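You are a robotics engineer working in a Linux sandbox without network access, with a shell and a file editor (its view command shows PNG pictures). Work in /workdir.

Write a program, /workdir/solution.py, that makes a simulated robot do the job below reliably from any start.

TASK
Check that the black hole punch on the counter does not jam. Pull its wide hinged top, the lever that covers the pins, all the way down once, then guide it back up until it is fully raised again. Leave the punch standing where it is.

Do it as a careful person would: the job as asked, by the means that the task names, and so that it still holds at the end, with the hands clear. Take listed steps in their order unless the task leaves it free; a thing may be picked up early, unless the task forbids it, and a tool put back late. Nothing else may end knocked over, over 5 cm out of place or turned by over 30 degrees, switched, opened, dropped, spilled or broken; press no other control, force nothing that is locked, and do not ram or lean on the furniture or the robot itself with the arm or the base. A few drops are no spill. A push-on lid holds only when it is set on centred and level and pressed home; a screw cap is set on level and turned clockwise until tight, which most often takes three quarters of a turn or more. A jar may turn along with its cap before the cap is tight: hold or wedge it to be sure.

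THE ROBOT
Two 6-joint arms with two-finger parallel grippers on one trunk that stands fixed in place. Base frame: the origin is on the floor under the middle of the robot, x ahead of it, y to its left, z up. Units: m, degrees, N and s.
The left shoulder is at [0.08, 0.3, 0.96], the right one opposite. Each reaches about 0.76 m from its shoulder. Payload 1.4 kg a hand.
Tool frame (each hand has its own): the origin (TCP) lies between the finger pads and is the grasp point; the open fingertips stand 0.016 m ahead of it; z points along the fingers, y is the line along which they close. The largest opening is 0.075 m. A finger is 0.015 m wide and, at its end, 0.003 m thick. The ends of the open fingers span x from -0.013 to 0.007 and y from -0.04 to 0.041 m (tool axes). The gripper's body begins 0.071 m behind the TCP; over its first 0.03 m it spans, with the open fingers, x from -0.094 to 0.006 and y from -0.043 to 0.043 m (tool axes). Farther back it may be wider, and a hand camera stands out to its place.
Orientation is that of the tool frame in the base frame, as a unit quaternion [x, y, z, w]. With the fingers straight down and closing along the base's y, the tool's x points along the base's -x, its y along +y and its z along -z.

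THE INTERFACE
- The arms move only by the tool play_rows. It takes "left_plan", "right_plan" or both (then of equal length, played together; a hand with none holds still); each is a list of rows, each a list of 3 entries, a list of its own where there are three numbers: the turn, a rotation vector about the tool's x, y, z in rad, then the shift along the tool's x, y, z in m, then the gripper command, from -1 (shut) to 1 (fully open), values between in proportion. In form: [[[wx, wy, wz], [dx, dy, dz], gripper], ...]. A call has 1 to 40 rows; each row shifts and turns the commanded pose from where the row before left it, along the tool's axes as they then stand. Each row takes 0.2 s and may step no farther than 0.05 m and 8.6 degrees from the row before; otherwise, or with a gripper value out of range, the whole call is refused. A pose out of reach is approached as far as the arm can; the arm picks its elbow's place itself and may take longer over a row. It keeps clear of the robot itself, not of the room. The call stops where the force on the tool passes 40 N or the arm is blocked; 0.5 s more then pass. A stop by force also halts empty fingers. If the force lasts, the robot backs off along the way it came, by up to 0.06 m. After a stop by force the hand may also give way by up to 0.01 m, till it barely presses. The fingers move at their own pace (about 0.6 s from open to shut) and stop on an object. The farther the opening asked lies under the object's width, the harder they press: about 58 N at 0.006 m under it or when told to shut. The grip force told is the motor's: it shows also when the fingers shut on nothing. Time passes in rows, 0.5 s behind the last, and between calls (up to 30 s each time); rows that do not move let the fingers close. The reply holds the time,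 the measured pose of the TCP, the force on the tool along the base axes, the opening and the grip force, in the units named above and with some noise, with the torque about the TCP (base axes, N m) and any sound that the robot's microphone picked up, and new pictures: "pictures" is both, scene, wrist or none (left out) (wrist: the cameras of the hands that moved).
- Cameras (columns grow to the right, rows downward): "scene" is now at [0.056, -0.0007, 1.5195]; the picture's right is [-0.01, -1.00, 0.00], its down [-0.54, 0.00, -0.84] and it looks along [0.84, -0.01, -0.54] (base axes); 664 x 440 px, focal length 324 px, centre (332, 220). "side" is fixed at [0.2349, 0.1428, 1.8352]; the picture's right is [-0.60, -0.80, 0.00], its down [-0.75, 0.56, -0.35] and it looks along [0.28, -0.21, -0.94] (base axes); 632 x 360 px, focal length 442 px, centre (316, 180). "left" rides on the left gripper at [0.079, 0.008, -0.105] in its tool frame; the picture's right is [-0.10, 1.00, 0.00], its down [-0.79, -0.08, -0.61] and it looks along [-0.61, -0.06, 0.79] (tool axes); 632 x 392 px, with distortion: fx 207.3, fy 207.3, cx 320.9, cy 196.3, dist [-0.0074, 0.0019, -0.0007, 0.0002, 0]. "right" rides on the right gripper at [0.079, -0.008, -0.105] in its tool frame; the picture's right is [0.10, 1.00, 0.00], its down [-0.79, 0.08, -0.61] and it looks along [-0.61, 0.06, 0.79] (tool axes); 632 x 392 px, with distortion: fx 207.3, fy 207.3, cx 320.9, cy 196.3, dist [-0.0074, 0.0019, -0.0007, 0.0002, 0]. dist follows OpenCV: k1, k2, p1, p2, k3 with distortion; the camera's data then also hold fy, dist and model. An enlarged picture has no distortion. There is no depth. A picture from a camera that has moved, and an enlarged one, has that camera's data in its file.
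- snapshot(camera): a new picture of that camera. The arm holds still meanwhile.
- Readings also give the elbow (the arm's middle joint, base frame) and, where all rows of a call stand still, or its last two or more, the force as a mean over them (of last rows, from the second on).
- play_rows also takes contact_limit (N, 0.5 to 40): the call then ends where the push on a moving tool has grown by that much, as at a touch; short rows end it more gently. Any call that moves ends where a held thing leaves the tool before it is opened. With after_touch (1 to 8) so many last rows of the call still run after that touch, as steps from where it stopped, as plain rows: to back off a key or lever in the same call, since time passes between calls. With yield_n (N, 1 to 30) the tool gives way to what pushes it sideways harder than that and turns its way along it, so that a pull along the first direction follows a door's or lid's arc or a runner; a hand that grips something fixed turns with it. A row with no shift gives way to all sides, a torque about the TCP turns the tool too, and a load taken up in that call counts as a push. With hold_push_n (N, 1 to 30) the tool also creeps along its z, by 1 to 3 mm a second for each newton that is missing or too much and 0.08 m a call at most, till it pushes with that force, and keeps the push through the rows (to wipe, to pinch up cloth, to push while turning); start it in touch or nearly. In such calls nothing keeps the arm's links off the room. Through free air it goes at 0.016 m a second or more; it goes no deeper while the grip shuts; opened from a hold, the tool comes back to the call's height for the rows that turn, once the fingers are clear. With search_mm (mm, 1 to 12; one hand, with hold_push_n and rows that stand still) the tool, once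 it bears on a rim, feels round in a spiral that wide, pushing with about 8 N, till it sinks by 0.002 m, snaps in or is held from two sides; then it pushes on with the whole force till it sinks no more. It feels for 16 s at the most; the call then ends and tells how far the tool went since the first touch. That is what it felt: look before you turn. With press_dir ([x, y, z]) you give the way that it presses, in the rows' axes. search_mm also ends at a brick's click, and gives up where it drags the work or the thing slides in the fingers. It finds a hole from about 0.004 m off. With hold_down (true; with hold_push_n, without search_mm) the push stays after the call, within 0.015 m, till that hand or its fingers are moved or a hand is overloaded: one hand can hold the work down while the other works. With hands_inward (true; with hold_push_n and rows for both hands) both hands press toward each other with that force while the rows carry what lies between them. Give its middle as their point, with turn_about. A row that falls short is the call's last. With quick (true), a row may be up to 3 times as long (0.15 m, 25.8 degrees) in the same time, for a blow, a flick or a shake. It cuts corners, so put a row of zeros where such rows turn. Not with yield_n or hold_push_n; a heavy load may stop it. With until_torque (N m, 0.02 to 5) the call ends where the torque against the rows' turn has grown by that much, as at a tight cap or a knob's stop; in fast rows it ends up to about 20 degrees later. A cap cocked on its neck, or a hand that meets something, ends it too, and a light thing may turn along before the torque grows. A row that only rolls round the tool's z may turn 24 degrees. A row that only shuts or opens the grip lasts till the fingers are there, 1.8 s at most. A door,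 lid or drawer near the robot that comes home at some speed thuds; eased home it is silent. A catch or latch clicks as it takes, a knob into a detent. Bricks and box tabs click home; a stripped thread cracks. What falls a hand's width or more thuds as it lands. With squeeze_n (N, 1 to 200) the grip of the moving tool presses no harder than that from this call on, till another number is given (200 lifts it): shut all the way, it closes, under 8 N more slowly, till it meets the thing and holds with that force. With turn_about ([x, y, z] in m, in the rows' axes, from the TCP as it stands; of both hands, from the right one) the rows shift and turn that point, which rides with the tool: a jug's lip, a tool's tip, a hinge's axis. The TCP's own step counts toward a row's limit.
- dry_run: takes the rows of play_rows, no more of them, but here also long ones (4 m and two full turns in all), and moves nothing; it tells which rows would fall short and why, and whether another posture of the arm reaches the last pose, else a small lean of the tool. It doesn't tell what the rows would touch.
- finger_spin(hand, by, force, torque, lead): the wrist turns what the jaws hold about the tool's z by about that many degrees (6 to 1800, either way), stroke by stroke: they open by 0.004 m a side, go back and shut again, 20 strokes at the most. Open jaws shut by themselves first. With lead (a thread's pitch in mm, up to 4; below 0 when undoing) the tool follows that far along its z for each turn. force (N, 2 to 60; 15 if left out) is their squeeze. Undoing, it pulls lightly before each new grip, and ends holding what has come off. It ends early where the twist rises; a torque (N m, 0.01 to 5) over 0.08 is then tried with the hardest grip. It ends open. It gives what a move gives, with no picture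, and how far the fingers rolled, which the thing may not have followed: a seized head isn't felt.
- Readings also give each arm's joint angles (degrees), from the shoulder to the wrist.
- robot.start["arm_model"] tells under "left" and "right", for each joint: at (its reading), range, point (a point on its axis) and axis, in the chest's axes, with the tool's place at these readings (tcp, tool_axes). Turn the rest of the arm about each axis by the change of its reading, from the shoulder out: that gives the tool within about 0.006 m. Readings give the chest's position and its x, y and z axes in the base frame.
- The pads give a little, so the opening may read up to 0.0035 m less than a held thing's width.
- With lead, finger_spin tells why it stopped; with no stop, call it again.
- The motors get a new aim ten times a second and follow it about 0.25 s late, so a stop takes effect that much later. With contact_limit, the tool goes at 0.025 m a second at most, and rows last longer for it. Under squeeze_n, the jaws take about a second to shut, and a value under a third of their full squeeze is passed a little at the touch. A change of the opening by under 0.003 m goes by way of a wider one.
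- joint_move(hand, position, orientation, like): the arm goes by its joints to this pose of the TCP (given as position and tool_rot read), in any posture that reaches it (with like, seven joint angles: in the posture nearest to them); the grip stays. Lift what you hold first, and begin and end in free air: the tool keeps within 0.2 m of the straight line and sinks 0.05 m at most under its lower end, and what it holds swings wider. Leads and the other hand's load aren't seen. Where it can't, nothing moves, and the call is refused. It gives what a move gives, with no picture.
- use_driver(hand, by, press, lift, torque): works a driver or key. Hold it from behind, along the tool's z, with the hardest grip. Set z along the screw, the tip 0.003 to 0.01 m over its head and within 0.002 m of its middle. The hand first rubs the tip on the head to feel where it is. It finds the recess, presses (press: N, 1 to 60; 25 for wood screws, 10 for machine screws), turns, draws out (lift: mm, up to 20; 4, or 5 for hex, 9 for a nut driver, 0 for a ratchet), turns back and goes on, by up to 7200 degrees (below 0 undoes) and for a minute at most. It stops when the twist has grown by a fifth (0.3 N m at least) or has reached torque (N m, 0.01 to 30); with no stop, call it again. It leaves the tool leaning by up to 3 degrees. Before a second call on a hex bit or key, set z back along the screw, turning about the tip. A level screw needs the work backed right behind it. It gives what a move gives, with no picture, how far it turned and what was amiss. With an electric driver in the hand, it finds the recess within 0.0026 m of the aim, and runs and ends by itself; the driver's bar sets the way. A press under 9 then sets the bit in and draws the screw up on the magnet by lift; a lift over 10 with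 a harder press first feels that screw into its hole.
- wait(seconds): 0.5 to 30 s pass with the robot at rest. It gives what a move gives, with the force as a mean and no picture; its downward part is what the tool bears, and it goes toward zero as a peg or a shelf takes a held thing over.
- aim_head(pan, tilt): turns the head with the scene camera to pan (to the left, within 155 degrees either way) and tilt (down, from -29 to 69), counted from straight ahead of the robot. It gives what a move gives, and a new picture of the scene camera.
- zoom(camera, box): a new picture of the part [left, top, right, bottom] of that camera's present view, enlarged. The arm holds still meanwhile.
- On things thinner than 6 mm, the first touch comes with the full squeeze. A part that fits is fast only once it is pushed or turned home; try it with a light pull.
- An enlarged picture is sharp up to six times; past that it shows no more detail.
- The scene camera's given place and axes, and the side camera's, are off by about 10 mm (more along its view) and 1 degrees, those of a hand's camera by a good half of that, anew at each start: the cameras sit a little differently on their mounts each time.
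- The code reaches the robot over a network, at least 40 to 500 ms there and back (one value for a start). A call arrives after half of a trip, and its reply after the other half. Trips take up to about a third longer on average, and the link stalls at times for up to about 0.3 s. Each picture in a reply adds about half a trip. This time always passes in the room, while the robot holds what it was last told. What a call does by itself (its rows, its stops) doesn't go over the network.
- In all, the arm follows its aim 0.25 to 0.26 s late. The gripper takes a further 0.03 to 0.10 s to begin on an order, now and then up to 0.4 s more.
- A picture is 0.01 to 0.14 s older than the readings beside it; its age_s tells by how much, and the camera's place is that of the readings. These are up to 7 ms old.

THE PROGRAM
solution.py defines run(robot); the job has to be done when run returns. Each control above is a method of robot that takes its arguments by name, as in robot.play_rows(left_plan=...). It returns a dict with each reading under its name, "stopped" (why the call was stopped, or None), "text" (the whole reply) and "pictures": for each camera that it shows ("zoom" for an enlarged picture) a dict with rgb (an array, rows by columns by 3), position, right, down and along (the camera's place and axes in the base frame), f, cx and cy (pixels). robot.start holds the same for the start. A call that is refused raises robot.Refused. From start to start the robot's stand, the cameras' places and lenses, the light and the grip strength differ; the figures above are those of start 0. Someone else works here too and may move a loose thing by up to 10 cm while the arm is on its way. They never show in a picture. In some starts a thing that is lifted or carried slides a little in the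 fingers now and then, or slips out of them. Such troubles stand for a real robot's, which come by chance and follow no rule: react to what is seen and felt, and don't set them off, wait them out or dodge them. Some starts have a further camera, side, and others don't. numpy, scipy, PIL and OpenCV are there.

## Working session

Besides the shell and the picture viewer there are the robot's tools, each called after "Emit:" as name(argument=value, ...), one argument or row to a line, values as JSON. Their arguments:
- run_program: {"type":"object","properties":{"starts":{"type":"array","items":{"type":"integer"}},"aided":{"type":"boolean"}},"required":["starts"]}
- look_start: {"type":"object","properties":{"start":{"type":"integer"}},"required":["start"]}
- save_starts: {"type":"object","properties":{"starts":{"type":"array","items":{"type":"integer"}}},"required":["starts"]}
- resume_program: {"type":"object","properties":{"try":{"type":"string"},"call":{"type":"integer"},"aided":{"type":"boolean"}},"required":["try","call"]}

Start 0 reads:
time: 0.0
left_position: [0.3944, 0.3009, 0.8866]
left_tool_rot: [0.0, 1.0, -0.003, -0.006]
left_ft_force: [-0.2, -0.3, -0.4]
left_ft_torque: [0.0, 0.01, -0.03]
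left_width: 0.075
left_grip_force: 0.0
left_joint angles: [-0.3, 26.7, 0.0, 93.0, 60.9, 89.7, -0.3]
left_elbow: [0.199, 0.3008, 1.196]
right_position: [0.3982, -0.3012, 0.8845]
right_tool_rot: [-0.002, 1.0, -0.002, 0.002]
right_ft_force: [0.2, 0.7, 0.2]
right_ft_torque: [0.01, 0.0, 0.02]
right_width: 0.075
right_grip_force: 0.2
right_joint angles: [-0.1, 26.8, 0.0, 93.2, 59.7, 90.2, -0.3]
right_elbow: [0.199, -0.3, 1.1959]
chest position: [-0.0001, -0.0, 0.9599]
chest axes: [[1.0, 0.0, 0.0], [0.0, 1.0, 0.0], [0.0, 0.0, 1.0]]
head pan, tilt: [-0.3, 32.6]
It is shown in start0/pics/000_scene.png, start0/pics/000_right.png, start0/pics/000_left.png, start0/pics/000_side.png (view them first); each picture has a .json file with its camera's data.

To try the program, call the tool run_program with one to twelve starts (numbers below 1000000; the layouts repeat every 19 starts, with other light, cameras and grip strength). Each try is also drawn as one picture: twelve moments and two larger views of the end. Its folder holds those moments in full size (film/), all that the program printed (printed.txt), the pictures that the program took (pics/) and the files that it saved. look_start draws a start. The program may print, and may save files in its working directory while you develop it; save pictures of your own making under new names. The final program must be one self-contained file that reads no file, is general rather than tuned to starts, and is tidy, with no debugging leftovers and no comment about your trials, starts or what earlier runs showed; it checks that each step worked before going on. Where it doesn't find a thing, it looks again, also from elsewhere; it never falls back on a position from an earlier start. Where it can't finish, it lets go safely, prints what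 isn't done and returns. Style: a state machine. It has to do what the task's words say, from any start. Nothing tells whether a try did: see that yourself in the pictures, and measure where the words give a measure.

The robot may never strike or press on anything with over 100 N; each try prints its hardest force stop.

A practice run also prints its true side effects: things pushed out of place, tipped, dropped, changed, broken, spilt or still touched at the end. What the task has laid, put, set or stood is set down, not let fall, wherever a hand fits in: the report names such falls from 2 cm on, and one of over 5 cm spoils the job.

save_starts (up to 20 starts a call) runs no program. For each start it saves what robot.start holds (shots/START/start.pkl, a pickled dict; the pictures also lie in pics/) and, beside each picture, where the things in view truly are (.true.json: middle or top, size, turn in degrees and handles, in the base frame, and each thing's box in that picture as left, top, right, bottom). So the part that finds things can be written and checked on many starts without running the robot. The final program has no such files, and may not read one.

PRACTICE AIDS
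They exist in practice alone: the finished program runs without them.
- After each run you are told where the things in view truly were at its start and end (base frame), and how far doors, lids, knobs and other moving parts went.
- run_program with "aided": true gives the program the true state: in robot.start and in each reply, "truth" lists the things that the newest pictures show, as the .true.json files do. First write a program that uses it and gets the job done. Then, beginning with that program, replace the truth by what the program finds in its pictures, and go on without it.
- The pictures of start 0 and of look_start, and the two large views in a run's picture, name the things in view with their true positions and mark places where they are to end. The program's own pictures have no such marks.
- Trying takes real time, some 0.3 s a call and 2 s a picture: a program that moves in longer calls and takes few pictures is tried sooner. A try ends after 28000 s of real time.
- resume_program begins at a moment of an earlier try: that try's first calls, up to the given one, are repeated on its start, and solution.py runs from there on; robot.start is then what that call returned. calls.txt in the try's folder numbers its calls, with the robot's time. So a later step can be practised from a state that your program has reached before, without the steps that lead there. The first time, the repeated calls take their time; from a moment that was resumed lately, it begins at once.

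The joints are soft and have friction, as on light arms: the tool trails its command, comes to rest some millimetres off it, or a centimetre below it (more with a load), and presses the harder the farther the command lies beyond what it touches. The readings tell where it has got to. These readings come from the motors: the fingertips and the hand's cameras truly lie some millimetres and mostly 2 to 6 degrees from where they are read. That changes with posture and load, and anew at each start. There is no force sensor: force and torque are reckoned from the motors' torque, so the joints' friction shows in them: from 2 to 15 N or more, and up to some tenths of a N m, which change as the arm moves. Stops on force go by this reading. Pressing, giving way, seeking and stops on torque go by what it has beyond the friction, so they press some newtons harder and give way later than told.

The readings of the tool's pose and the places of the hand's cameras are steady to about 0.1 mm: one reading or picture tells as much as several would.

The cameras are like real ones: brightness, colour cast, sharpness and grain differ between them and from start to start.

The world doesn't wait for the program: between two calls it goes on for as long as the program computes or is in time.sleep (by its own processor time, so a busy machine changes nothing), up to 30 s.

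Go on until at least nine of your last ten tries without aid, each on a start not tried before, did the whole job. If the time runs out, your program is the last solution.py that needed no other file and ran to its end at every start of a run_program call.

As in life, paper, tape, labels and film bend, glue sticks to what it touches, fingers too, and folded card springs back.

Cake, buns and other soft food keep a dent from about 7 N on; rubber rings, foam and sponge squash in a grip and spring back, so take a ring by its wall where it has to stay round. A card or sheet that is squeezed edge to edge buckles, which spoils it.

```bash
cd /workdir; ls -laR . | head -60; cat start0/pics/*.json
```

```text
.:
total 16
drwxr-xr-x  4 agent agent 4096 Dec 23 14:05 .
drwxr-xr-x 22 root  root  4096 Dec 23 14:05 ..
drwxr-xr-x  2 agent agent 4096 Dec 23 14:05 pics
drwxr-xr-x  3 agent agent 4096 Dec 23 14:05 start0

./pics:
total 8
drwxr-xr-x 2 agent agent 4096 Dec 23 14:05 .
drwxr-xr-x 4 agent agent 4096 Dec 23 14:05 ..

./start0:
total 12
drwxr-xr-x 3 agent agent 4096 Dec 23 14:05 .
drwxr-xr-x 4 agent agent 4096 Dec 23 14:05 ..
drwxr-xr-x 2 agent agent 4096 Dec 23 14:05 pics

./start0/pics:
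total 1376
drwxr-xr-x 2 agent agent   4096 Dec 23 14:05 .
drwxr-xr-x 3 agent agent   4096 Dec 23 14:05 ..
-rw-r--r-- 1 agent agent    275 Jan  1  1970 000_left.json
-rw-r--r-- 1 agent agent 310422 Jan  1  1970 000_left.png
-rw-r--r-- 1 agent agent    276 Jan  1  1970 000_right.json
-rw-r--r-- 1 agent agent 298382 Jan  1  1970 000_right.png
-rw-r--r-- 1 agent agent    194 Jan  1  1970 000_scene.json
-rw-r--r-- 1 agent agent 382871 Jan  1  1970 000_scene.png
-rw-r--r-- 1 agent agent    199 Jan  1  1970 000_side.json
-rw-r--r-- 1 agent agent 386677 Jan  1  1970 000_side.png
{"position": [0.3168, 0.3094, 0.9924], "right": [0.0974, 0.9952, -0.0076], "down": [0.794, -0.0731, 0.6034], "along": [0.6, -0.0647, -0.7973], "f": 207.3, "cx": 320.9, "cy": 196.3, "fy": 207.3, "dist": [-0.0074, 0.0019, -0.0007, 0.0002, 0], "model": "radial", "age_s": 0.027}{"position": [0.3178, -0.3087, 0.988], "right": [-0.102, 0.9948, -0.0045], "down": [0.7842, 0.0831, 0.615], "along": [0.6122, 0.0592, -0.7885], "f": 207.3, "cx": 320.9, "cy": 196.3, "fy": 207.3, "dist": [-0.0074, 0.0019, -0.0007, 0.0002, 0], "model": "radial", "age_s": 0.024}{"position": [0.056, -0.0007, 1.5195], "right": [-0.006, -1.0, 0.0], "down": [-0.5385, 0.0032, -0.8426], "along": [0.8426, -0.005, -0.5385], "f": 323.7, "cx": 332.0, "cy": 220.0, "age_s": 0.055}{"position": [0.2349, 0.1428, 1.8352], "right": [-0.5976, -0.8018, 0.0], "down": [-0.7518, 0.5603, -0.3476], "along": [0.2787, -0.2077, -0.9376], "f": 441.8, "cx": 316.0, "cy": 180.0, "age_s": 0.072}
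```

View /workdir/start0/pics/000_scene.png

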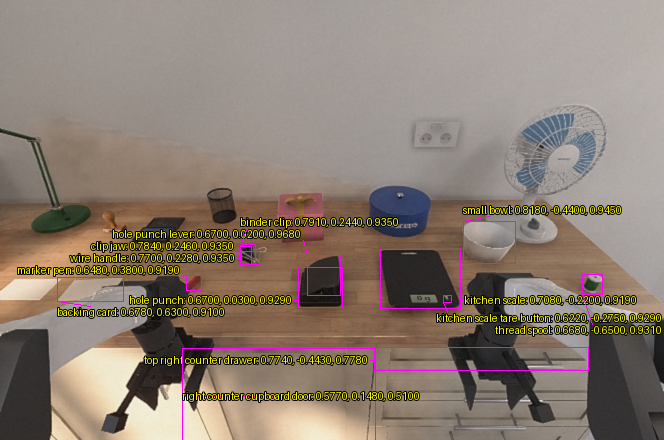

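View /workdir/start0/pics/000_right.png

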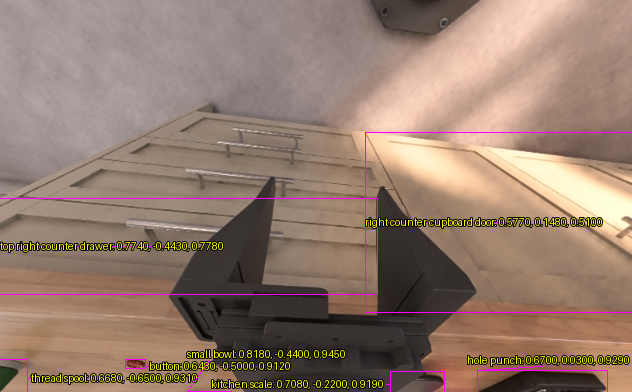

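View /workdir/start0/pics/000_left.png

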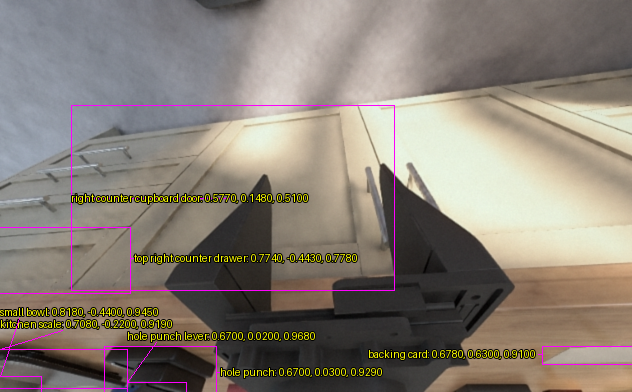

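View /workdir/start0/pics/000_side.png

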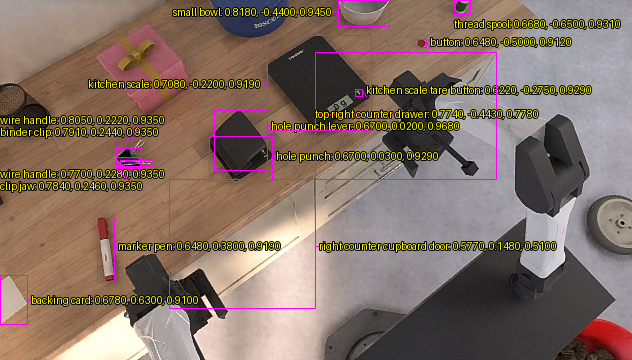

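Emit:
save_starts(
  starts=[0,1,2,3,4,5,6,7,8,9,10,11,12,13,14,15,16,17,18],
)

```text
shots/0: start.pkl, pics/000_scene.true.json, pics/000_right.true.json, pics/000_left.true.json, pics/000_side.true.json
shots/1: start.pkl, pics/000_scene.true.json, pics/000_right.true.json, pics/000_left.true.json, pics/000_side.true.json
shots/2: start.pkl, pics/000_scene.true.json, pics/000_right.true.json, pics/000_left.true.json, pics/000_side.true.json
shots/3: start.pkl, pics/000_scene.true.json, pics/000_right.true.json, pics/000_left.true.json, pics/000_side.true.json
shots/4: start.pkl, pics/000_scene.true.json, pics/000_right.true.json, pics/000_left.true.json, pics/000_side.true.json
shots/5: start.pkl, pics/000_scene.true.json, pics/000_right.true.json, pics/000_left.true.json, pics/000_side.true.json
shots/6: start.pkl, pics/000_scene.true.json, pics/000_right.true.json, pics/000_left.true.json, pics/000_side.true.json
shots/7: start.pkl, pics/000_scene.true.json, pics/000_right.true.json, pics/000_left.true.json, pics/000_side.true.json
shots/8: start.pkl, pics/000_scene.true.json, pics/000_right.true.json, pics/000_left.true.json, pics/000_side.true.json
shots/9: start.pkl, pics/000_scene.true.json, pics/000_right.true.json, pics/000_left.true.json, pics/000_side.true.json
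shots/10: start.pkl, pics/000_scene.true.json, pics/000_right.true.json, pics/000_left.true.json, pics/000_side.true.json
shots/11: start.pkl, pics/000_scene.true.json, pics/000_right.true.json, pics/000_left.true.json, pics/000_side.true.json
shots/12: start.pkl, pics/000_scene.true.json, pics/000_right.true.json, pics/000_left.true.json, pics/000_side.true.json
shots/13: start.pkl, pics/000_scene.true.json, pics/000_right.true.json, pics/000_left.true.json, pics/000_side.true.json
shots/14: start.pkl, pics/000_scene.true.json, pics/000_right.true.json, pics/000_left.true.json, pics/000_side.true.json
shots/15: start.pkl, pics/000_scene.true.json, pics/000_right.true.json, pics/000_left.true.json, pics/000_side.true.json
shots/16: start.pkl, pics/000_scene.true.json, pics/000_right.true.json, pics/000_left.true.json, pics/000_side.true.json
shots/17: start.pkl, pics/000_scene.true.json, pics/000_right.true.json, pics/000_left.true.json, pics/000_side.true.json
shots/18: start.pkl, pics/000_scene.true.json, pics/000_right.true.json, pics/000_left.true.json, pics/000_side.true.json
```

```bash
cd /workdir; ls -R shots/0; cat shots/0/pics/000_scene.true.json; python3 -c "
import pickle,pprint
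d=pickle.load(open('shots/0/start.pkl','rb'))
for k,v in d.items():
    if k=='pictures':
        for c,p in v.items(): print(c,{a:(b if a!='rgb' else b.shape) for a,b in p.items()})
    else: print(k); pprint.pprint(v)
"; nproc; free -g; python3 -V; pip list 2>/dev/null
```

```text
shots/0:
pics
start.pkl

shots/0/pics:
000_left.json
000_left.png
000_left.true.json
000_right.json
000_right.png
000_right.true.json
000_scene.json
000_scene.png
000_scene.true.json
000_side.json
000_side.png
000_side.true.json
{"time_s": 0.0, "things": [{"name": "hole punch lever", "centre": [0.67, 0.02, 0.968], "handles": [[0.67, -0.007, 0.982]], "moves": "turns", "axis": [1.0, 0.0, 0.0], "pivot": [0.67, 0.059, 0.944], "now": -0.0, "shut_open": [0.0, 16.0], "box": [307, 255, 340, 295]}, {"name": "kitchen scale tare button", "centre": [0.622, -0.275, 0.929], "handles": [[0.622, -0.275, 0.931]], "moves": "slides", "axis": [0.0, 0.0, -1.0], "now": -0.0, "shut_open": [0.0, 0.002], "box": [443, 295, 451, 302]}, {"name": "marker pen", "centre": [0.648, 0.38, 0.919], "size": [0.135, 0.02, 0.018], "yaw": -20.0, "tilt": 0, "foot_top_z": [0.91, 0.928], "box": [186, 275, 201, 290]}, {"name": "button", "centre": [0.648, -0.5, 0.912], "size": [0.022, 0.021, 0.004], "yaw": 0.0, "tilt": 0, "foot_top_z": [0.91, 0.914]}, {"name": "kitchen scale", "centre": [0.708, -0.22, 0.919], "size": [0.17, 0.22, 0.018], "yaw": -90.0, "tilt": 0, "foot_top_z": [0.91, 0.928], "box": [380, 249, 460, 308]}, {"name": "hole punch", "centre": [0.67, 0.03, 0.929], "size": [0.115, 0.105, 0.038], "yaw": 0.0, "tilt": 0, "foot_top_z": [0.91, 0.948], "box": [298, 267, 342, 307]}, {"name": "wire handle", "centre": [0.77, 0.228, 0.935], "moves": "turns", "axis": [0.0, 0.0, -1.0], "pivot": [0.791, 0.259, 0.935], "now": 0.0, "shut_open":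 [0.0, 155.0], "box": [241, 251, 259, 264]}, {"name": "clip jaw", "centre": [0.784, 0.246, 0.935], "moves": "turns", "axis": [0.0, 0.0, 1.0], "pivot": [0.775, 0.233, 0.935], "now": -0.0, "shut_open": [0.0, 38.0], "box": [240, 246, 251, 264]}, {"name": "binder clip", "centre": [0.791, 0.244, 0.935], "size": [0.03, 0.026, 0.051], "yaw": 80.0, "tilt": 0, "foot_top_z": [0.91, 0.961], "box": [240, 244, 255, 264]}, {"name": "top right counter drawer", "centre": [0.774, -0.443, 0.778], "handles": [[0.53, -0.443, 0.796]], "moves": "slides", "axis": [-1.0, 0.0, 0.0], "now": 0.0, "shut_open": [0.0, 0.475], "box": [374, 347, 588, 370]}, {"name": "wire handle", "centre": [0.805, 0.222, 0.935], "moves": "turns", "axis": [0.0, 0.0, 1.0], "pivot": [0.795, 0.259, 0.935], "now": 0.0, "shut_open": [0.0, 155.0]}, {"name": "backing card", "centre": [0.678, 0.63, 0.91], "size": [0.127, 0.076, 0.0], "yaw": -85.0, "tilt": 0, "foot_top_z": [0.91, 0.91], "box": [57, 277, 123, 301]}, {"name": "thread spool", "centre": [0.668, -0.65, 0.931], "size": [0.028, 0.028, 0.043], "yaw": 0.0, "tilt": 0, "foot_top_z": [0.91, 0.953], "box": [582, 274, 602, 294]}, {"name": "small bowl", "centre": [0.818, -0.44, 0.945], "size": [0.136, 0.136, 0.071], "yaw": 0.0, "tilt": 0, "foot_top_z": [0.91, 0.981], "box": [463, 221, 515, 263]}, {"name": "right counter cupboard door", "centre": [0.577, 0.148, 0.51], "handles": [[0.53, 0.364, 0.746]], "moves": "turns", "axis": [0.0, 0.0, 1.0], "pivot": [0.568, -0.104, 0.509], "now": 0.0, "shut_open": [0.0, 94.0], "box": [182, 348, 375, 440]}]}stopped
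None
text
('time: 0.0\n'
 'left_position: [0.3944, 0.3009, 0.8866]\n'
 'left_tool_rot: [0.0, 1.0, -0.003, -0.006]\n'
 'left_ft_force: [-0.2, -0.3, -0.4]\n'
 'left_ft_torque: [0.0, 0.01, -0.03]\n'
 'left_width: 0.075\n'
 'left_grip_force: 0.0\n'
 'left_joint angles: [-0.3, 26.7, 0.0, 93.0, 60.9, 89.7, -0.3]\n'
 'left_elbow: [0.199, 0.3008, 1.196]\n'
 'right_position: [0.3982, -0.3012, 0.8845]\n'
 'right_tool_rot: [-0.002, 1.0, -0.002, 0.002]\n'
 'right_ft_force: [0.2, 0.7, 0.2]\n'
 'right_ft_torque: [0.01, 0.0, 0.02]\n'
 'right_width: 0.075\n'
 'right_grip_force: 0.2\n'
 'right_joint angles: [-0.1, 26.8, 0.0, 93.2, 59.7, 90.2, -0.3]\n'
 'right_elbow: [0.199, -0.3, 1.1959]\n'
 'chest position: [-0.0001, -0.0, 0.9599]\n'
 'chest axes: [[1.0, 0.0, 0.0], [0.0, 1.0, 0.0], [0.0, 0.0, 1.0]]\n'
 'head pan, tilt: [-0.3, 32.6]')
time
0.0
left_position
[0.3944, 0.3009, 0.8866]
left_tool_rot
[0.0, 1.0, -0.003, -0.006]
left_ft_force
[-0.2, -0.3, -0.4]
left_ft_torque
[0.0, 0.01, -0.03]
left_width
0.075
left_grip_force
0.0
left_joint angles
[-0.3, 26.7, 0.0, 93.0, 60.9, 89.7, -0.3]
left_elbow
[0.199, 0.3008, 1.196]
right_position
[0.3982, -0.3012, 0.8845]
right_tool_rot
[-0.002, 1.0, -0.002, 0.002]
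right_ft_force
[0.2, 0.7, 0.2]
right_ft_torque
[0.01, 0.0, 0.02]
right_width
0.075
right_grip_force
0.2
right_joint angles
[-0.1, 26.8, 0.0, 93.2, 59.7, 90.2, -0.3]
right_elbow
[0.199, -0.3, 1.1959]
chest position
[-0.0001, -0.0, 0.9599]
chest axes
[[1.0, 0.0, 0.0], [0.0, 1.0, 0.0], [0.0, 0.0, 1.0]]
head pan, tilt
[-0.3, 32.6]
scene {'position': array([ 5.6000e-02, -7.0000e-04,  1.5195e+00]), 'right': array([-0.006, -1.   ,  0.   ]), 'down': array([-0.5385,  0.0032, -0.8426]), 'along': array([ 0.8426, -0.005 , -0.5385]), 'f': 323.7, 'cx': 332.0, 'cy': 220.0, 'age_s': 0.055, 'rgb': (440, 664, 3)}
right {'position': array([ 0.3178, -0.3087,  0.988 ]), 'right': array([-0.102 ,  0.9948, -0.0045]), 'down': array([0.7842, 0.0831, 0.615 ]), 'along': array([ 0.6122,  0.0592, -0.7885]), 'f': 207.3, 'cx': 320.9, 'cy': 196.3, 'fy': 207.3, 'dist': array([-0.0074,  0.0019, -0.0007,  0.0002,  0.    ]), 'model': 'radial', 'age_s': 0.024, 'rgb': (392, 632, 3)}
left {'position': array([0.3168, 0.3094, 0.9924]), 'right': array([ 0.0974,  0.9952, -0.0076]), 'down': array([ 0.794 , -0.0731,  0.6034]), 'along': array([ 0.6   , -0.0647, -0.7973]), 'f': 207.3, 'cx': 320.9, 'cy': 196.3, 'fy': 207.3, 'dist': array([-0.0074,  0.0019, -0.0007,  0.0002,  0.    ]), 'model': 'radial', 'age_s': 0.027, 'rgb': (392, 632, 3)}
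side {'position': array([0.2349, 0.1428, 1.8352]), 'right': array([-0.5976, -0.8018,  0.    ]), 'down': array([-0.7518,  0.5603, -0.3476]), 'along': array([ 0.2787, -0.2077, -0.9376]), 'f': 441.8, 'cx': 316.0, 'cy': 180.0, 'age_s': 0.072, 'rgb': (360, 632, 3)}
arm_model
{'left': {'at': [-0.26, 26.73, 0.0, 93.01, 60.93, 89.68, -0.3],
          'axis': [[0.0, 0.0, -1.0],
                   [-0.0045, 1.0, 0.0],
                   [0.0, 0.0, 0.0],
                   [-0.0045, 1.0, 0.0],
                   [-0.0045, 1.0, 0.0],
                   [0.9999, 0.0045, -0.0118],
                   [0.0118, 0.0057, 0.9999]],
          'point': [[0.06, 0.3, -0.0409],
                    [0.08, 0.3001, 0.0],
                    [0.08, 0.3001, 0.0],
                    [0.1987, 0.3006, 0.2358],
                    [0.4412, 0.3017, 0.1663],
                    [0.4799, 0.3019, 0.0919],
                    [0.4399, 0.3015, 0.057]],
          'range': [[-148.0, 173.0],
                    [-88.0, 118.0],
                    [0.0, 0.0],
                    [2.0, 175.0],
                    [-88.0, 88.0],
                    [2.0, 178.0],
                    [-118.0, 118.0]],
          'slides': [False, False, False, False, False, False, False],
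          'tcp': [0.3944, 0.3008, -0.0734],
          'tool_axes': [[-0.9999, 0.0007, 0.0118],
                        [0.0007, 1.0, -0.0057],
                        [-0.0118, -0.0057, -0.9999]]},
 'right': {'at': [-0.07, 26.8, 0.0, 93.25, 59.72, 90.19, -0.26],
           'axis': [[0.0, 0.0, 1.0],
                    [0.0012, 1.0, 0.0],
                    [0.0, 0.0, 0.0],
                    [0.0012, 1.0, 0.0],
                    [0.0012, 1.0, 0.0],
                    [-1.0, 0.0012, -0.0041],
                    [0.0041, -0.0034, -1.0]],
           'point': [[0.06, -0.3, -0.0409],
                     [0.08, -0.3, 0.0],
                     [0.08, -0.3, 0.0],
                     [0.199, -0.3001, 0.2356],
                     [0.4411, -0.3004, 0.1649],
                     [0.4809, -0.3005, 0.0911],
                     [0.4416, -0.3006, 0.0556]],
           'range': [[-148.0, 173.0],
                     [-88.0, 118.0],
                     [0.0, 0.0],
                     [2.0, 175.0],
                     [-88.0, 88.0],
                     [2.0, 178.0],
                     [-118.0, 118.0]],
           'slides': [False, False, False, False, False, False, False],
           'tcp': [0.3981, -0.3012, -0.0755],
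           'tool_axes': [[-1.0, -0.0033, -0.004],
                         [-0.0033, 1.0, -0.0034],
                         [0.0041, -0.0034, -1.0]]}}
2
               total        used        free      shared  buff/cache   available
Mem:               3           0           3           0           0           3
Swap:              0           0           0
Python 3.13.15
```

```bash
cd /workdir; python3 -c "
import json,pickle
for s in range(19):
    t=json.load(open(f'shots/{s}/pics/000_scene.true.json'))
    d=pickle.load(open(f'shots/{s}/start.pkl','rb'))
    L=t if isinstance(t,list) else t.get('things',t)
    print(s,list(d['pictures']),d['left_position'],d['right_position'],d.get('chest position'),d.get('head pan, tilt'))
    for o in L:
        if 'punch' in str(o): print('   ',o)
"
```

```text
0 ['scene', 'right', 'left', 'side'] [0.3944, 0.3009, 0.8866] [0.3982, -0.3012, 0.8845] [-0.0001, -0.0, 0.9599] [-0.3, 32.6]
    {'name': 'hole punch lever', 'centre': [0.67, 0.02, 0.968], 'handles': [[0.67, -0.007, 0.982]], 'moves': 'turns', 'axis': [1.0, 0.0, 0.0], 'pivot': [0.67, 0.059, 0.944], 'now': -0.0, 'shut_open': [0.0, 16.0], 'box': [307, 255, 340, 295]}
    {'name': 'hole punch', 'centre': [0.67, 0.03, 0.929], 'size': [0.115, 0.105, 0.038], 'yaw': 0.0, 'tilt': 0, 'foot_top_z': [0.91, 0.948], 'box': [298, 267, 342, 307]}
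1 ['scene', 'right', 'left', 'side'] [0.3967, 0.3024, 0.8849] [0.3993, -0.3008, 0.8846] [-0.0001, 0.0001, 0.96] [19.5, 42.8]
    {'name': 'hole punch lever', 'centre': [0.72, 0.02, 0.968], 'handles': [[0.72, -0.007, 0.982]], 'moves': 'turns', 'axis': [1.0, 0.0, 0.0], 'pivot': [0.72, 0.059, 0.944], 'now': -0.0, 'shut_open': [0.0, 16.0], 'box': [400, 191, 437, 220]}
    {'name': 'hole punch', 'centre': [0.72, 0.03, 0.929], 'size': [0.115, 0.105, 0.038], 'yaw': 0.0, 'tilt': 0, 'foot_top_z': [0.91, 0.948], 'box': [390, 196, 434, 237]}
2 ['scene', 'right', 'left', 'side'] [0.3931, 0.2998, 0.8911] [0.3936, -0.3005, 0.8848] [0.0002, -0.0001, 0.9601] [7.9, 52.4]
    {'name': 'hole punch lever', 'centre': [0.67, -0.03, 0.968], 'handles': [[0.67, -0.057, 0.982]], 'moves': 'turns', 'axis': [1.0, 0.0, 0.0], 'pivot': [0.67, 0.009, 0.944], 'now': -0.0, 'shut_open': [0.0, 16.0], 'box': [361, 132, 396, 168]}
    {'name': 'hole punch', 'centre': [0.67, -0.02, 0.929], 'size': [0.115, 0.105, 0.038], 'yaw': 0.0, 'tilt': 0, 'foot_top_z': [0.91, 0.948], 'box': [351, 141, 394, 183]}
3 ['scene', 'right', 'left', 'side'] [0.3986, 0.3007, 0.8847] [0.397, -0.3013, 0.8843] [0.0001, -0.0001, 0.96] [-5.7, 49.6]
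    {'name': 'hole punch lever', 'centre': [0.67, 0.02, 0.968], 'handles': [[0.67, -0.007, 0.982]], 'moves': 'turns', 'axis': [1.0, 0.0, 0.0], 'pivot': [0.67, 0.059, 0.944], 'now': -0.0, 'shut_open': [0.0, 16.0], 'box': [276, 140, 308, 182]}
    {'name': 'hole punch', 'centre': [0.67, 0.03, 0.929], 'size': [0.115, 0.105, 0.038], 'yaw': 0.0, 'tilt': 0, 'foot_top_z': [0.91, 0.948], 'box': [269, 154, 312, 194]}
4 ['scene', 'right', 'left', 'side'] [0.3932, 0.2973, 0.8947] [0.3975, -0.303, 0.8845] [0.0, 0.0001, 0.96] [-9.7, 38.5]
    {'name': 'hole punch lever', 'centre': [0.72, 0.02, 0.968], 'handles': [[0.72, -0.007, 0.982]], 'moves': 'turns', 'axis': [1.0, 0.0, 0.0], 'pivot': [0.72, 0.059, 0.944], 'now': -0.0, 'shut_open': [0.0, 16.0], 'box': [274, 213, 299, 244]}
    {'name': 'hole punch', 'centre': [0.72, 0.03, 0.929], 'size': [0.115, 0.105, 0.038], 'yaw': 0.0, 'tilt': 0, 'foot_top_z': [0.91, 0.948], 'box': [268, 223, 302, 253]}
5 ['scene', 'right', 'left', 'side'] [0.3978, 0.2998, 0.8854] [0.3978, -0.2974, 0.8846] [0.0001, -0.0003, 0.9599] [-11.6, 50.6]
    {'name': 'hole punch lever', 'centre': [0.67, -0.03, 0.968], 'handles': [[0.67, -0.057, 0.982]], 'moves': 'turns', 'axis': [1.0, 0.0, 0.0], 'pivot': [0.67, 0.009, 0.944], 'now': -0.0, 'shut_open': [0.0, 16.0], 'box': [273, 151, 301, 186]}
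    {'name': 'hole punch', 'centre': [0.67, -0.02, 0.929], 'size': [0.115, 0.105, 0.038], 'yaw': 0.0, 'tilt': 0, 'foot_top_z': [0.91, 0.948], 'box': [267, 163, 304, 196]}
6 ['scene', 'right', 'left', 'side'] [0.3975, 0.3004, 0.8854] [0.397, -0.2977, 0.8839] [0.0001, -0.0001, 0.96] [24.8, 51.2]
    {'name': 'hole punch lever', 'centre': [0.67, 0.02, 0.968], 'handles': [[0.67, -0.007, 0.982]], 'moves': 'turns', 'axis': [1.0, 0.0, 0.0], 'pivot': [0.67, 0.059, 0.944], 'now': -0.0, 'shut_open': [0.0, 16.0], 'box': [410, 166, 446, 192]}
    {'name': 'hole punch', 'centre': [0.67, 0.03, 0.929], 'size': [0.115, 0.105, 0.038], 'yaw': 0.0, 'tilt': 0, 'foot_top_z': [0.91, 0.948], 'box': [400, 169, 440, 209]}
7 ['scene', 'right', 'left', 'side'] [0.3991, 0.2976, 0.8856] [0.3983, -0.3009, 0.8845] [-0.0001, 0.0, 0.9599] [5.2, 35.6]
    {'name': 'hole punch lever', 'centre': [0.72, 0.02, 0.968], 'handles': [[0.72, -0.007, 0.982]], 'moves': 'turns', 'axis': [1.0, 0.0, 0.0], 'pivot': [0.72, 0.059, 0.944], 'now': -0.0, 'shut_open': [0.0, 16.0], 'box': [333, 229, 360, 258]}
    {'name': 'hole punch', 'centre': [0.72, 0.03, 0.929], 'size': [0.115, 0.105, 0.038], 'yaw': 0.0, 'tilt': 0, 'foot_top_z': [0.91, 0.948], 'box': [326, 237, 360, 268]}
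8 ['scene', 'right', 'left', 'side'] [0.3967, 0.3032, 0.8886] [0.3971, -0.2973, 0.8842] [-0.0001, -0.0001, 0.9599] [1.3, 34.2]
    {'name': 'hole punch lever', 'centre': [0.67, -0.03, 0.968], 'handles': [[0.67, -0.057, 0.982]], 'moves': 'turns', 'axis': [1.0, 0.0, 0.0], 'pivot': [0.67, 0.009, 0.944], 'now': -0.0, 'shut_open': [0.0, 16.0], 'box': [339, 248, 367, 281]}
    {'name': 'hole punch', 'centre': [0.67, -0.02, 0.929], 'size': [0.115, 0.105, 0.038], 'yaw': 0.0, 'tilt': 0, 'foot_top_z': [0.91, 0.948], 'box': [332, 257, 368, 292]}
9 ['scene', 'right', 'left', 'side'] [0.3997, 0.3035, 0.8851] [0.3972, -0.3023, 0.8841] [-0.0, -0.0001, 0.96] [-17.7, 37.5]
    {'name': 'hole punch lever', 'centre': [0.67, 0.02, 0.968], 'handles': [[0.67, -0.007, 0.982]], 'moves': 'turns', 'axis': [1.0, 0.0, 0.0], 'pivot': [0.67, 0.059, 0.944], 'now': -0.0, 'shut_open': [0.0, 16.0], 'box': [239, 234, 266, 269]}
    {'name': 'hole punch', 'centre': [0.67, 0.03, 0.929], 'size': [0.115, 0.105, 0.038], 'yaw': 0.0, 'tilt': 0, 'foot_top_z': [0.91, 0.948], 'box': [234, 246, 271, 280]}
10 ['scene', 'right', 'left', 'side'] [0.3982, 0.3008, 0.8856] [0.3947, -0.3006, 0.885] [-0.0001, -0.0, 0.9599] [6.1, 26.1]
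    {'name': 'hole punch lever', 'centre': [0.72, 0.02, 0.968], 'handles': [[0.72, -0.007, 0.982]], 'moves': 'turns', 'axis': [1.0, 0.0, 0.0], 'pivot': [0.72, 0.059, 0.944], 'now': -0.0, 'shut_open': [0.0, 16.0], 'box': [339, 273, 367, 304]}
    {'name': 'hole punch', 'centre': [0.72, 0.03, 0.929], 'size': [0.115, 0.105, 0.038], 'yaw': 0.0, 'tilt': 0, 'foot_top_z': [0.91, 0.948], 'box': [332, 281, 367, 315]}
11 ['scene', 'right', 'left', 'side'] [0.3975, 0.2995, 0.8853] [0.3977, -0.2973, 0.8843] [0.0, -0.0001, 0.9601] [-2.8, 44.3]
    {'name': 'hole punch lever', 'centre': [0.67, -0.03, 0.968], 'handles': [[0.67, -0.057, 0.982]], 'moves': 'turns', 'axis': [1.0, 0.0, 0.0], 'pivot': [0.67, 0.009, 0.944], 'now': -0.0, 'shut_open': [0.0, 16.0], 'box': [319, 179, 349, 216]}
    {'name': 'hole punch', 'centre': [0.67, -0.02, 0.929], 'size': [0.115, 0.105, 0.038], 'yaw': 0.0, 'tilt': 0, 'foot_top_z': [0.91, 0.948], 'box': [311, 190, 351, 226]}
12 ['scene', 'right', 'left', 'side'] [0.3938, 0.3001, 0.8893] [0.3975, -0.2974, 0.8845] [0.0001, -0.0001, 0.9601] [-7.5, 47.4]
    {'name': 'hole punch lever', 'centre': [0.67, 0.02, 0.968], 'handles': [[0.67, -0.007, 0.982]], 'moves': 'turns', 'axis': [1.0, 0.0, 0.0], 'pivot': [0.67, 0.059, 0.944], 'now': -0.0, 'shut_open': [0.0, 16.0], 'box': [280, 167, 306, 200]}
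    {'name': 'hole punch', 'centre': [0.67, 0.03, 0.929], 'size': [0.115, 0.105, 0.038], 'yaw': 0.0, 'tilt': 0, 'foot_top_z': [0.91, 0.948], 'box': [275, 178, 310, 210]}
13 ['scene', 'right', 'left', 'side'] [0.3971, 0.302, 0.885] [0.3934, -0.2976, 0.8843] [-0.0002, 0.0001, 0.9598] [4.1, 40.6]
    {'name': 'hole punch lever', 'centre': [0.72, 0.02, 0.968], 'handles': [[0.72, -0.007, 0.982]], 'moves': 'turns', 'axis': [1.0, 0.0, 0.0], 'pivot': [0.72, 0.059, 0.944], 'now': -0.0, 'shut_open': [0.0, 16.0], 'box': [329, 205, 354, 233]}
    {'name': 'hole punch', 'centre': [0.72, 0.03, 0.929], 'size': [0.115, 0.105, 0.038], 'yaw': 0.0, 'tilt': 0, 'foot_top_z': [0.91, 0.948], 'box': [322, 212, 355, 243]}
14 ['scene', 'right', 'left', 'side'] [0.3988, 0.3015, 0.8863] [0.3939, -0.3002, 0.8846] [-0.0, 0.0001, 0.9599] [1.3, 52.5]
    {'name': 'hole punch lever', 'centre': [0.67, -0.03, 0.968], 'handles': [[0.67, -0.057, 0.982]], 'moves': 'turns', 'axis': [1.0, 0.0, 0.0], 'pivot': [0.67, 0.009, 0.944], 'now': -0.0, 'shut_open': [0.0, 16.0], 'box': [335, 146, 364, 179]}
    {'name': 'hole punch', 'centre': [0.67, -0.02, 0.929], 'size': [0.115, 0.105, 0.038], 'yaw': 0.0, 'tilt': 0, 'foot_top_z': [0.91, 0.948], 'box': [328, 156, 364, 190]}
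15 ['scene', 'right', 'left', 'side'] [0.3963, 0.3006, 0.8927] [0.4006, -0.2971, 0.8891] [-0.0002, 0.0001, 0.96] [15.5, 53.2]
    {'name': 'hole punch lever', 'centre': [0.67, 0.02, 0.968], 'handles': [[0.67, -0.007, 0.982]], 'moves': 'turns', 'axis': [1.0, 0.0, 0.0], 'pivot': [0.67, 0.059, 0.944], 'now': -0.0, 'shut_open': [0.0, 16.0], 'box': [371, 134, 406, 167]}
    {'name': 'hole punch', 'centre': [0.67, 0.03, 0.929], 'size': [0.115, 0.105, 0.038], 'yaw': 0.0, 'tilt': 0, 'foot_top_z': [0.91, 0.948], 'box': [361, 141, 404, 182]}
16 ['scene', 'right', 'left', 'side'] [0.3985, 0.2992, 0.8854] [0.3936, -0.2979, 0.8846] [0.0001, 0.0001, 0.9599] [10.2, 31.0]
    {'name': 'hole punch lever', 'centre': [0.72, 0.02, 0.968], 'handles': [[0.72, -0.007, 0.982]], 'moves': 'turns', 'axis': [1.0, 0.0, 0.0], 'pivot': [0.72, 0.059, 0.944], 'now': -0.0, 'shut_open': [0.0, 16.0], 'box': [357, 251, 386, 281]}
    {'name': 'hole punch', 'centre': [0.72, 0.03, 0.929], 'size': [0.115, 0.105, 0.038], 'yaw': 0.0, 'tilt': 0, 'foot_top_z': [0.91, 0.948], 'box': [349, 258, 386, 294]}
17 ['scene', 'right', 'left', 'side'] [0.3974, 0.2998, 0.8822] [0.3976, -0.3012, 0.8844] [0.0001, -0.0, 0.96] [-19.1, 39.5]
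    {'name': 'hole punch lever', 'centre': [0.67, -0.03, 0.968], 'handles': [[0.67, -0.057, 0.982]], 'moves': 'turns', 'axis': [1.0, 0.0, 0.0], 'pivot': [0.67, 0.009, 0.944], 'now': -0.0, 'shut_open': [0.0, 16.0], 'box': [257, 220, 285, 255]}
    {'name': 'hole punch', 'centre': [0.67, -0.02, 0.929], 'size': [0.115, 0.105, 0.038], 'yaw': 0.0, 'tilt': 0, 'foot_top_z': [0.91, 0.948], 'box': [252, 234, 289, 265]}
18 ['scene', 'right', 'left', 'side'] [0.397, 0.2981, 0.8846] [0.3943, -0.3007, 0.884] [0.0001, -0.0001, 0.9602] [1.0, 30.9]
    {'name': 'hole punch lever', 'centre': [0.67, -0.03, 0.968], 'handles': [[0.67, -0.057, 0.982]], 'moves': 'turns', 'axis': [1.0, 0.0, 0.0], 'pivot': [0.67, 0.009, 0.944], 'now': -0.0, 'shut_open': [0.0, 16.0], 'box': [332, 276, 365, 315]}
    {'name': 'hole punch', 'centre': [0.67, -0.02, 0.929], 'size': [0.115, 0.105, 0.038], 'yaw': 0.0, 'tilt': 0, 'foot_top_z': [0.91, 0.948], 'box': [324, 286, 366, 327]}
```

```bash
cd /workdir; mkdir -p my; python3 -c "
import pickle,json,numpy as np,cv2
from PIL import Image
print(cv2.__version__, np.__version__)
ims=[];crops=[]
for s in range(19):
    d=pickle.load(open(f'shots/{s}/start.pkl','rb'))
    for c in ('scene','side'):
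        p=d['pictures'][c]
        print(s,c,p['rgb'].shape,p['f'],p['position'],p['along'])
        t=json.load(open(f'shots/{s}/pics/000_{c}.true.json'))['things']
        b=[o for o in t if o['name']=='hole punch']
        if not b or 'box' not in b[0]: crops.append(np.zeros((240,240,3),np.uint8)); continue
        b=b[0]['box']; cx=(b[0]+b[2])//2; cy=(b[1]+b[3])//2-5
        im=Image.fromarray(p['rgb']).crop((cx-45,cy-45,cx+45,cy+45)).resize((240,240),Image.BICUBIC)
        crops.append(np.array(im))
    ims.append(cv2.resize(d['pictures']['scene']['rgb'],(498,330)))
ims.append(ims[0]*0)
Image.fromarray(np.vstack([np.hstack(ims[i:i+4]) for i in range(0,20,4)])).save('my/scenes.png')
crops+= [crops[0]*0]*2
Image.fromarray(np.vstack([np.hstack(crops[i:i+8]) for i in range(0,40,8)])).save('my/crops.png')
"
```

```text
4.12.0 2.3.5
0 scene (440, 664, 3) 323.7 [ 5.6000e-02 -7.0000e-04  1.5195e+00] [ 0.8426 -0.005  -0.5385]
0 side (360, 632, 3) 441.8 [0.2349 0.1428 1.8352] [ 0.2787 -0.2077 -0.9376]
1 scene (440, 664, 3) 313.0 [0.0427 0.0315 1.5019] [ 0.6915  0.2452 -0.6795]
1 side (360, 632, 3) 427.6 [ 0.2655 -0.1199  1.8523] [ 0.2613  0.192  -0.946 ]
2 scene (440, 664, 3) 322.9 [0.0371 0.0115 1.4869] [ 0.6037  0.0841 -0.7928]
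2 side (360, 632, 3) 494.5 [ 0.3864 -0.0417  1.8908] [ 0.2418 -0.0052 -0.9703]
3 scene (440, 664, 3) 325.1 [ 0.0407 -0.0086  1.4913] [ 0.6455 -0.064  -0.7611]
3 side (360, 632, 3) 494.5 [ 0.7038 -0.0602  1.8849] [-0.2186  0.0798 -0.9725]
4 scene (440, 664, 3) 263.1 [ 0.0504 -0.0164  1.5092] [ 0.7716 -0.1316 -0.6223]
4 side (360, 632, 3) 494.5 [ 0.3175 -0.1323  1.8669] [ 0.3307  0.0264 -0.9434]
5 scene (440, 664, 3) 271.6 [ 0.0383 -0.0173  1.4897] [ 0.6223 -0.1278 -0.7723]
5 side (360, 632, 3) 428.1 [0.3098 0.1176 1.8624] [ 0.177  -0.1838 -0.9669]
6 scene (440, 664, 3) 263.7 [0.0314 0.0359 1.4887] [ 0.5687  0.2632 -0.7793]
6 side (360, 632, 3) 442.6 [ 0.2758 -0.1913  1.8371] [ 0.2158  0.2339 -0.948 ]
7 scene (440, 664, 3) 277.4 [0.0536 0.0092 1.5141] [ 0.8097  0.0743 -0.5822]
7 side (360, 632, 3) 494.5 [0.3158 0.0141 2.2371] [ 0.2134 -0.0299 -0.9765]
8 scene (440, 664, 3) 282.3 [0.055  0.0023 1.5166] [ 0.8271  0.0191 -0.5617]
8 side (360, 632, 3) 494.5 [ 0.0668 -0.0285  2.1567] [ 0.404   0.0366 -0.914 ]
9 scene (440, 664, 3) 259.7 [ 0.0479 -0.03    1.5108] [ 0.7553 -0.2412 -0.6093]
9 side (360, 632, 3) 454.9 [0.3494 0.1285 1.8754] [ 0.1237 -0.1587 -0.9795]
10 scene (440, 664, 3) 272.6 [0.0588 0.0112 1.5312] [ 0.8929  0.0948 -0.4402]
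10 side (360, 632, 3) 494.5 [0.2222 0.0063 1.8445] [ 0.4342 -0.0111 -0.9007]
11 scene (440, 664, 3) 308.0 [ 0.0466 -0.0045  1.4995] [ 0.7149 -0.0347 -0.6984]
11 side (360, 632, 3) 494.5 [ 0.6153 -0.0308  1.8973] [-0.0983 -0.0286 -0.9947]
12 scene (440, 664, 3) 268.3 [ 0.0428 -0.0117  1.4946] [ 0.6714 -0.0888 -0.7358]
12 side (360, 632, 3) 494.5 [ 0.2277 -0.1238  2.2041] [ 0.1948  0.1324 -0.9719]
13 scene (440, 664, 3) 266.7 [0.0498 0.0069 1.5055] [ 0.7572  0.0542 -0.651 ]
13 side (360, 632, 3) 494.5 [ 0.6703 -0.1794  1.8857] [-0.1212  0.3052 -0.9445]
14 scene (440, 664, 3) 276.6 [0.0378 0.0019 1.4869] [ 0.6091  0.0134 -0.793 ]
14 side (360, 632, 3) 490.9 [ 0.2284 -0.096   1.8409] [ 0.312   0.1501 -0.9382]
15 scene (440, 664, 3) 299.4 [0.034  0.0223 1.4858] [ 0.5776  0.1604 -0.8004]
15 side (360, 632, 3) 494.5 [0.1212 0.0105 2.1775] [ 0.369  -0.009  -0.9294]
16 scene (440, 664, 3) 287.7 [0.0554 0.0183 1.5224] [ 0.844   0.1523 -0.5143]
16 side (360, 632, 3) 494.5 [ 0.2147 -0.1317  2.2042] [ 0.2231  0.1461 -0.9638]
17 scene (440, 664, 3) 249.8 [ 0.0457 -0.0317  1.5074] [ 0.7295 -0.2523 -0.6357]
17 side (360, 632, 3) 483.6 [ 0.2501 -0.1275  1.8425] [ 0.2565  0.1693 -0.9516]
18 scene (440, 664, 3) 316.4 [0.057  0.0018 1.5225] [ 0.8578  0.0151 -0.5137]
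18 side (360, 632, 3) 494.5 [ 0.7567 -0.0624  1.8704] [-0.2859  0.0335 -0.9577]
```

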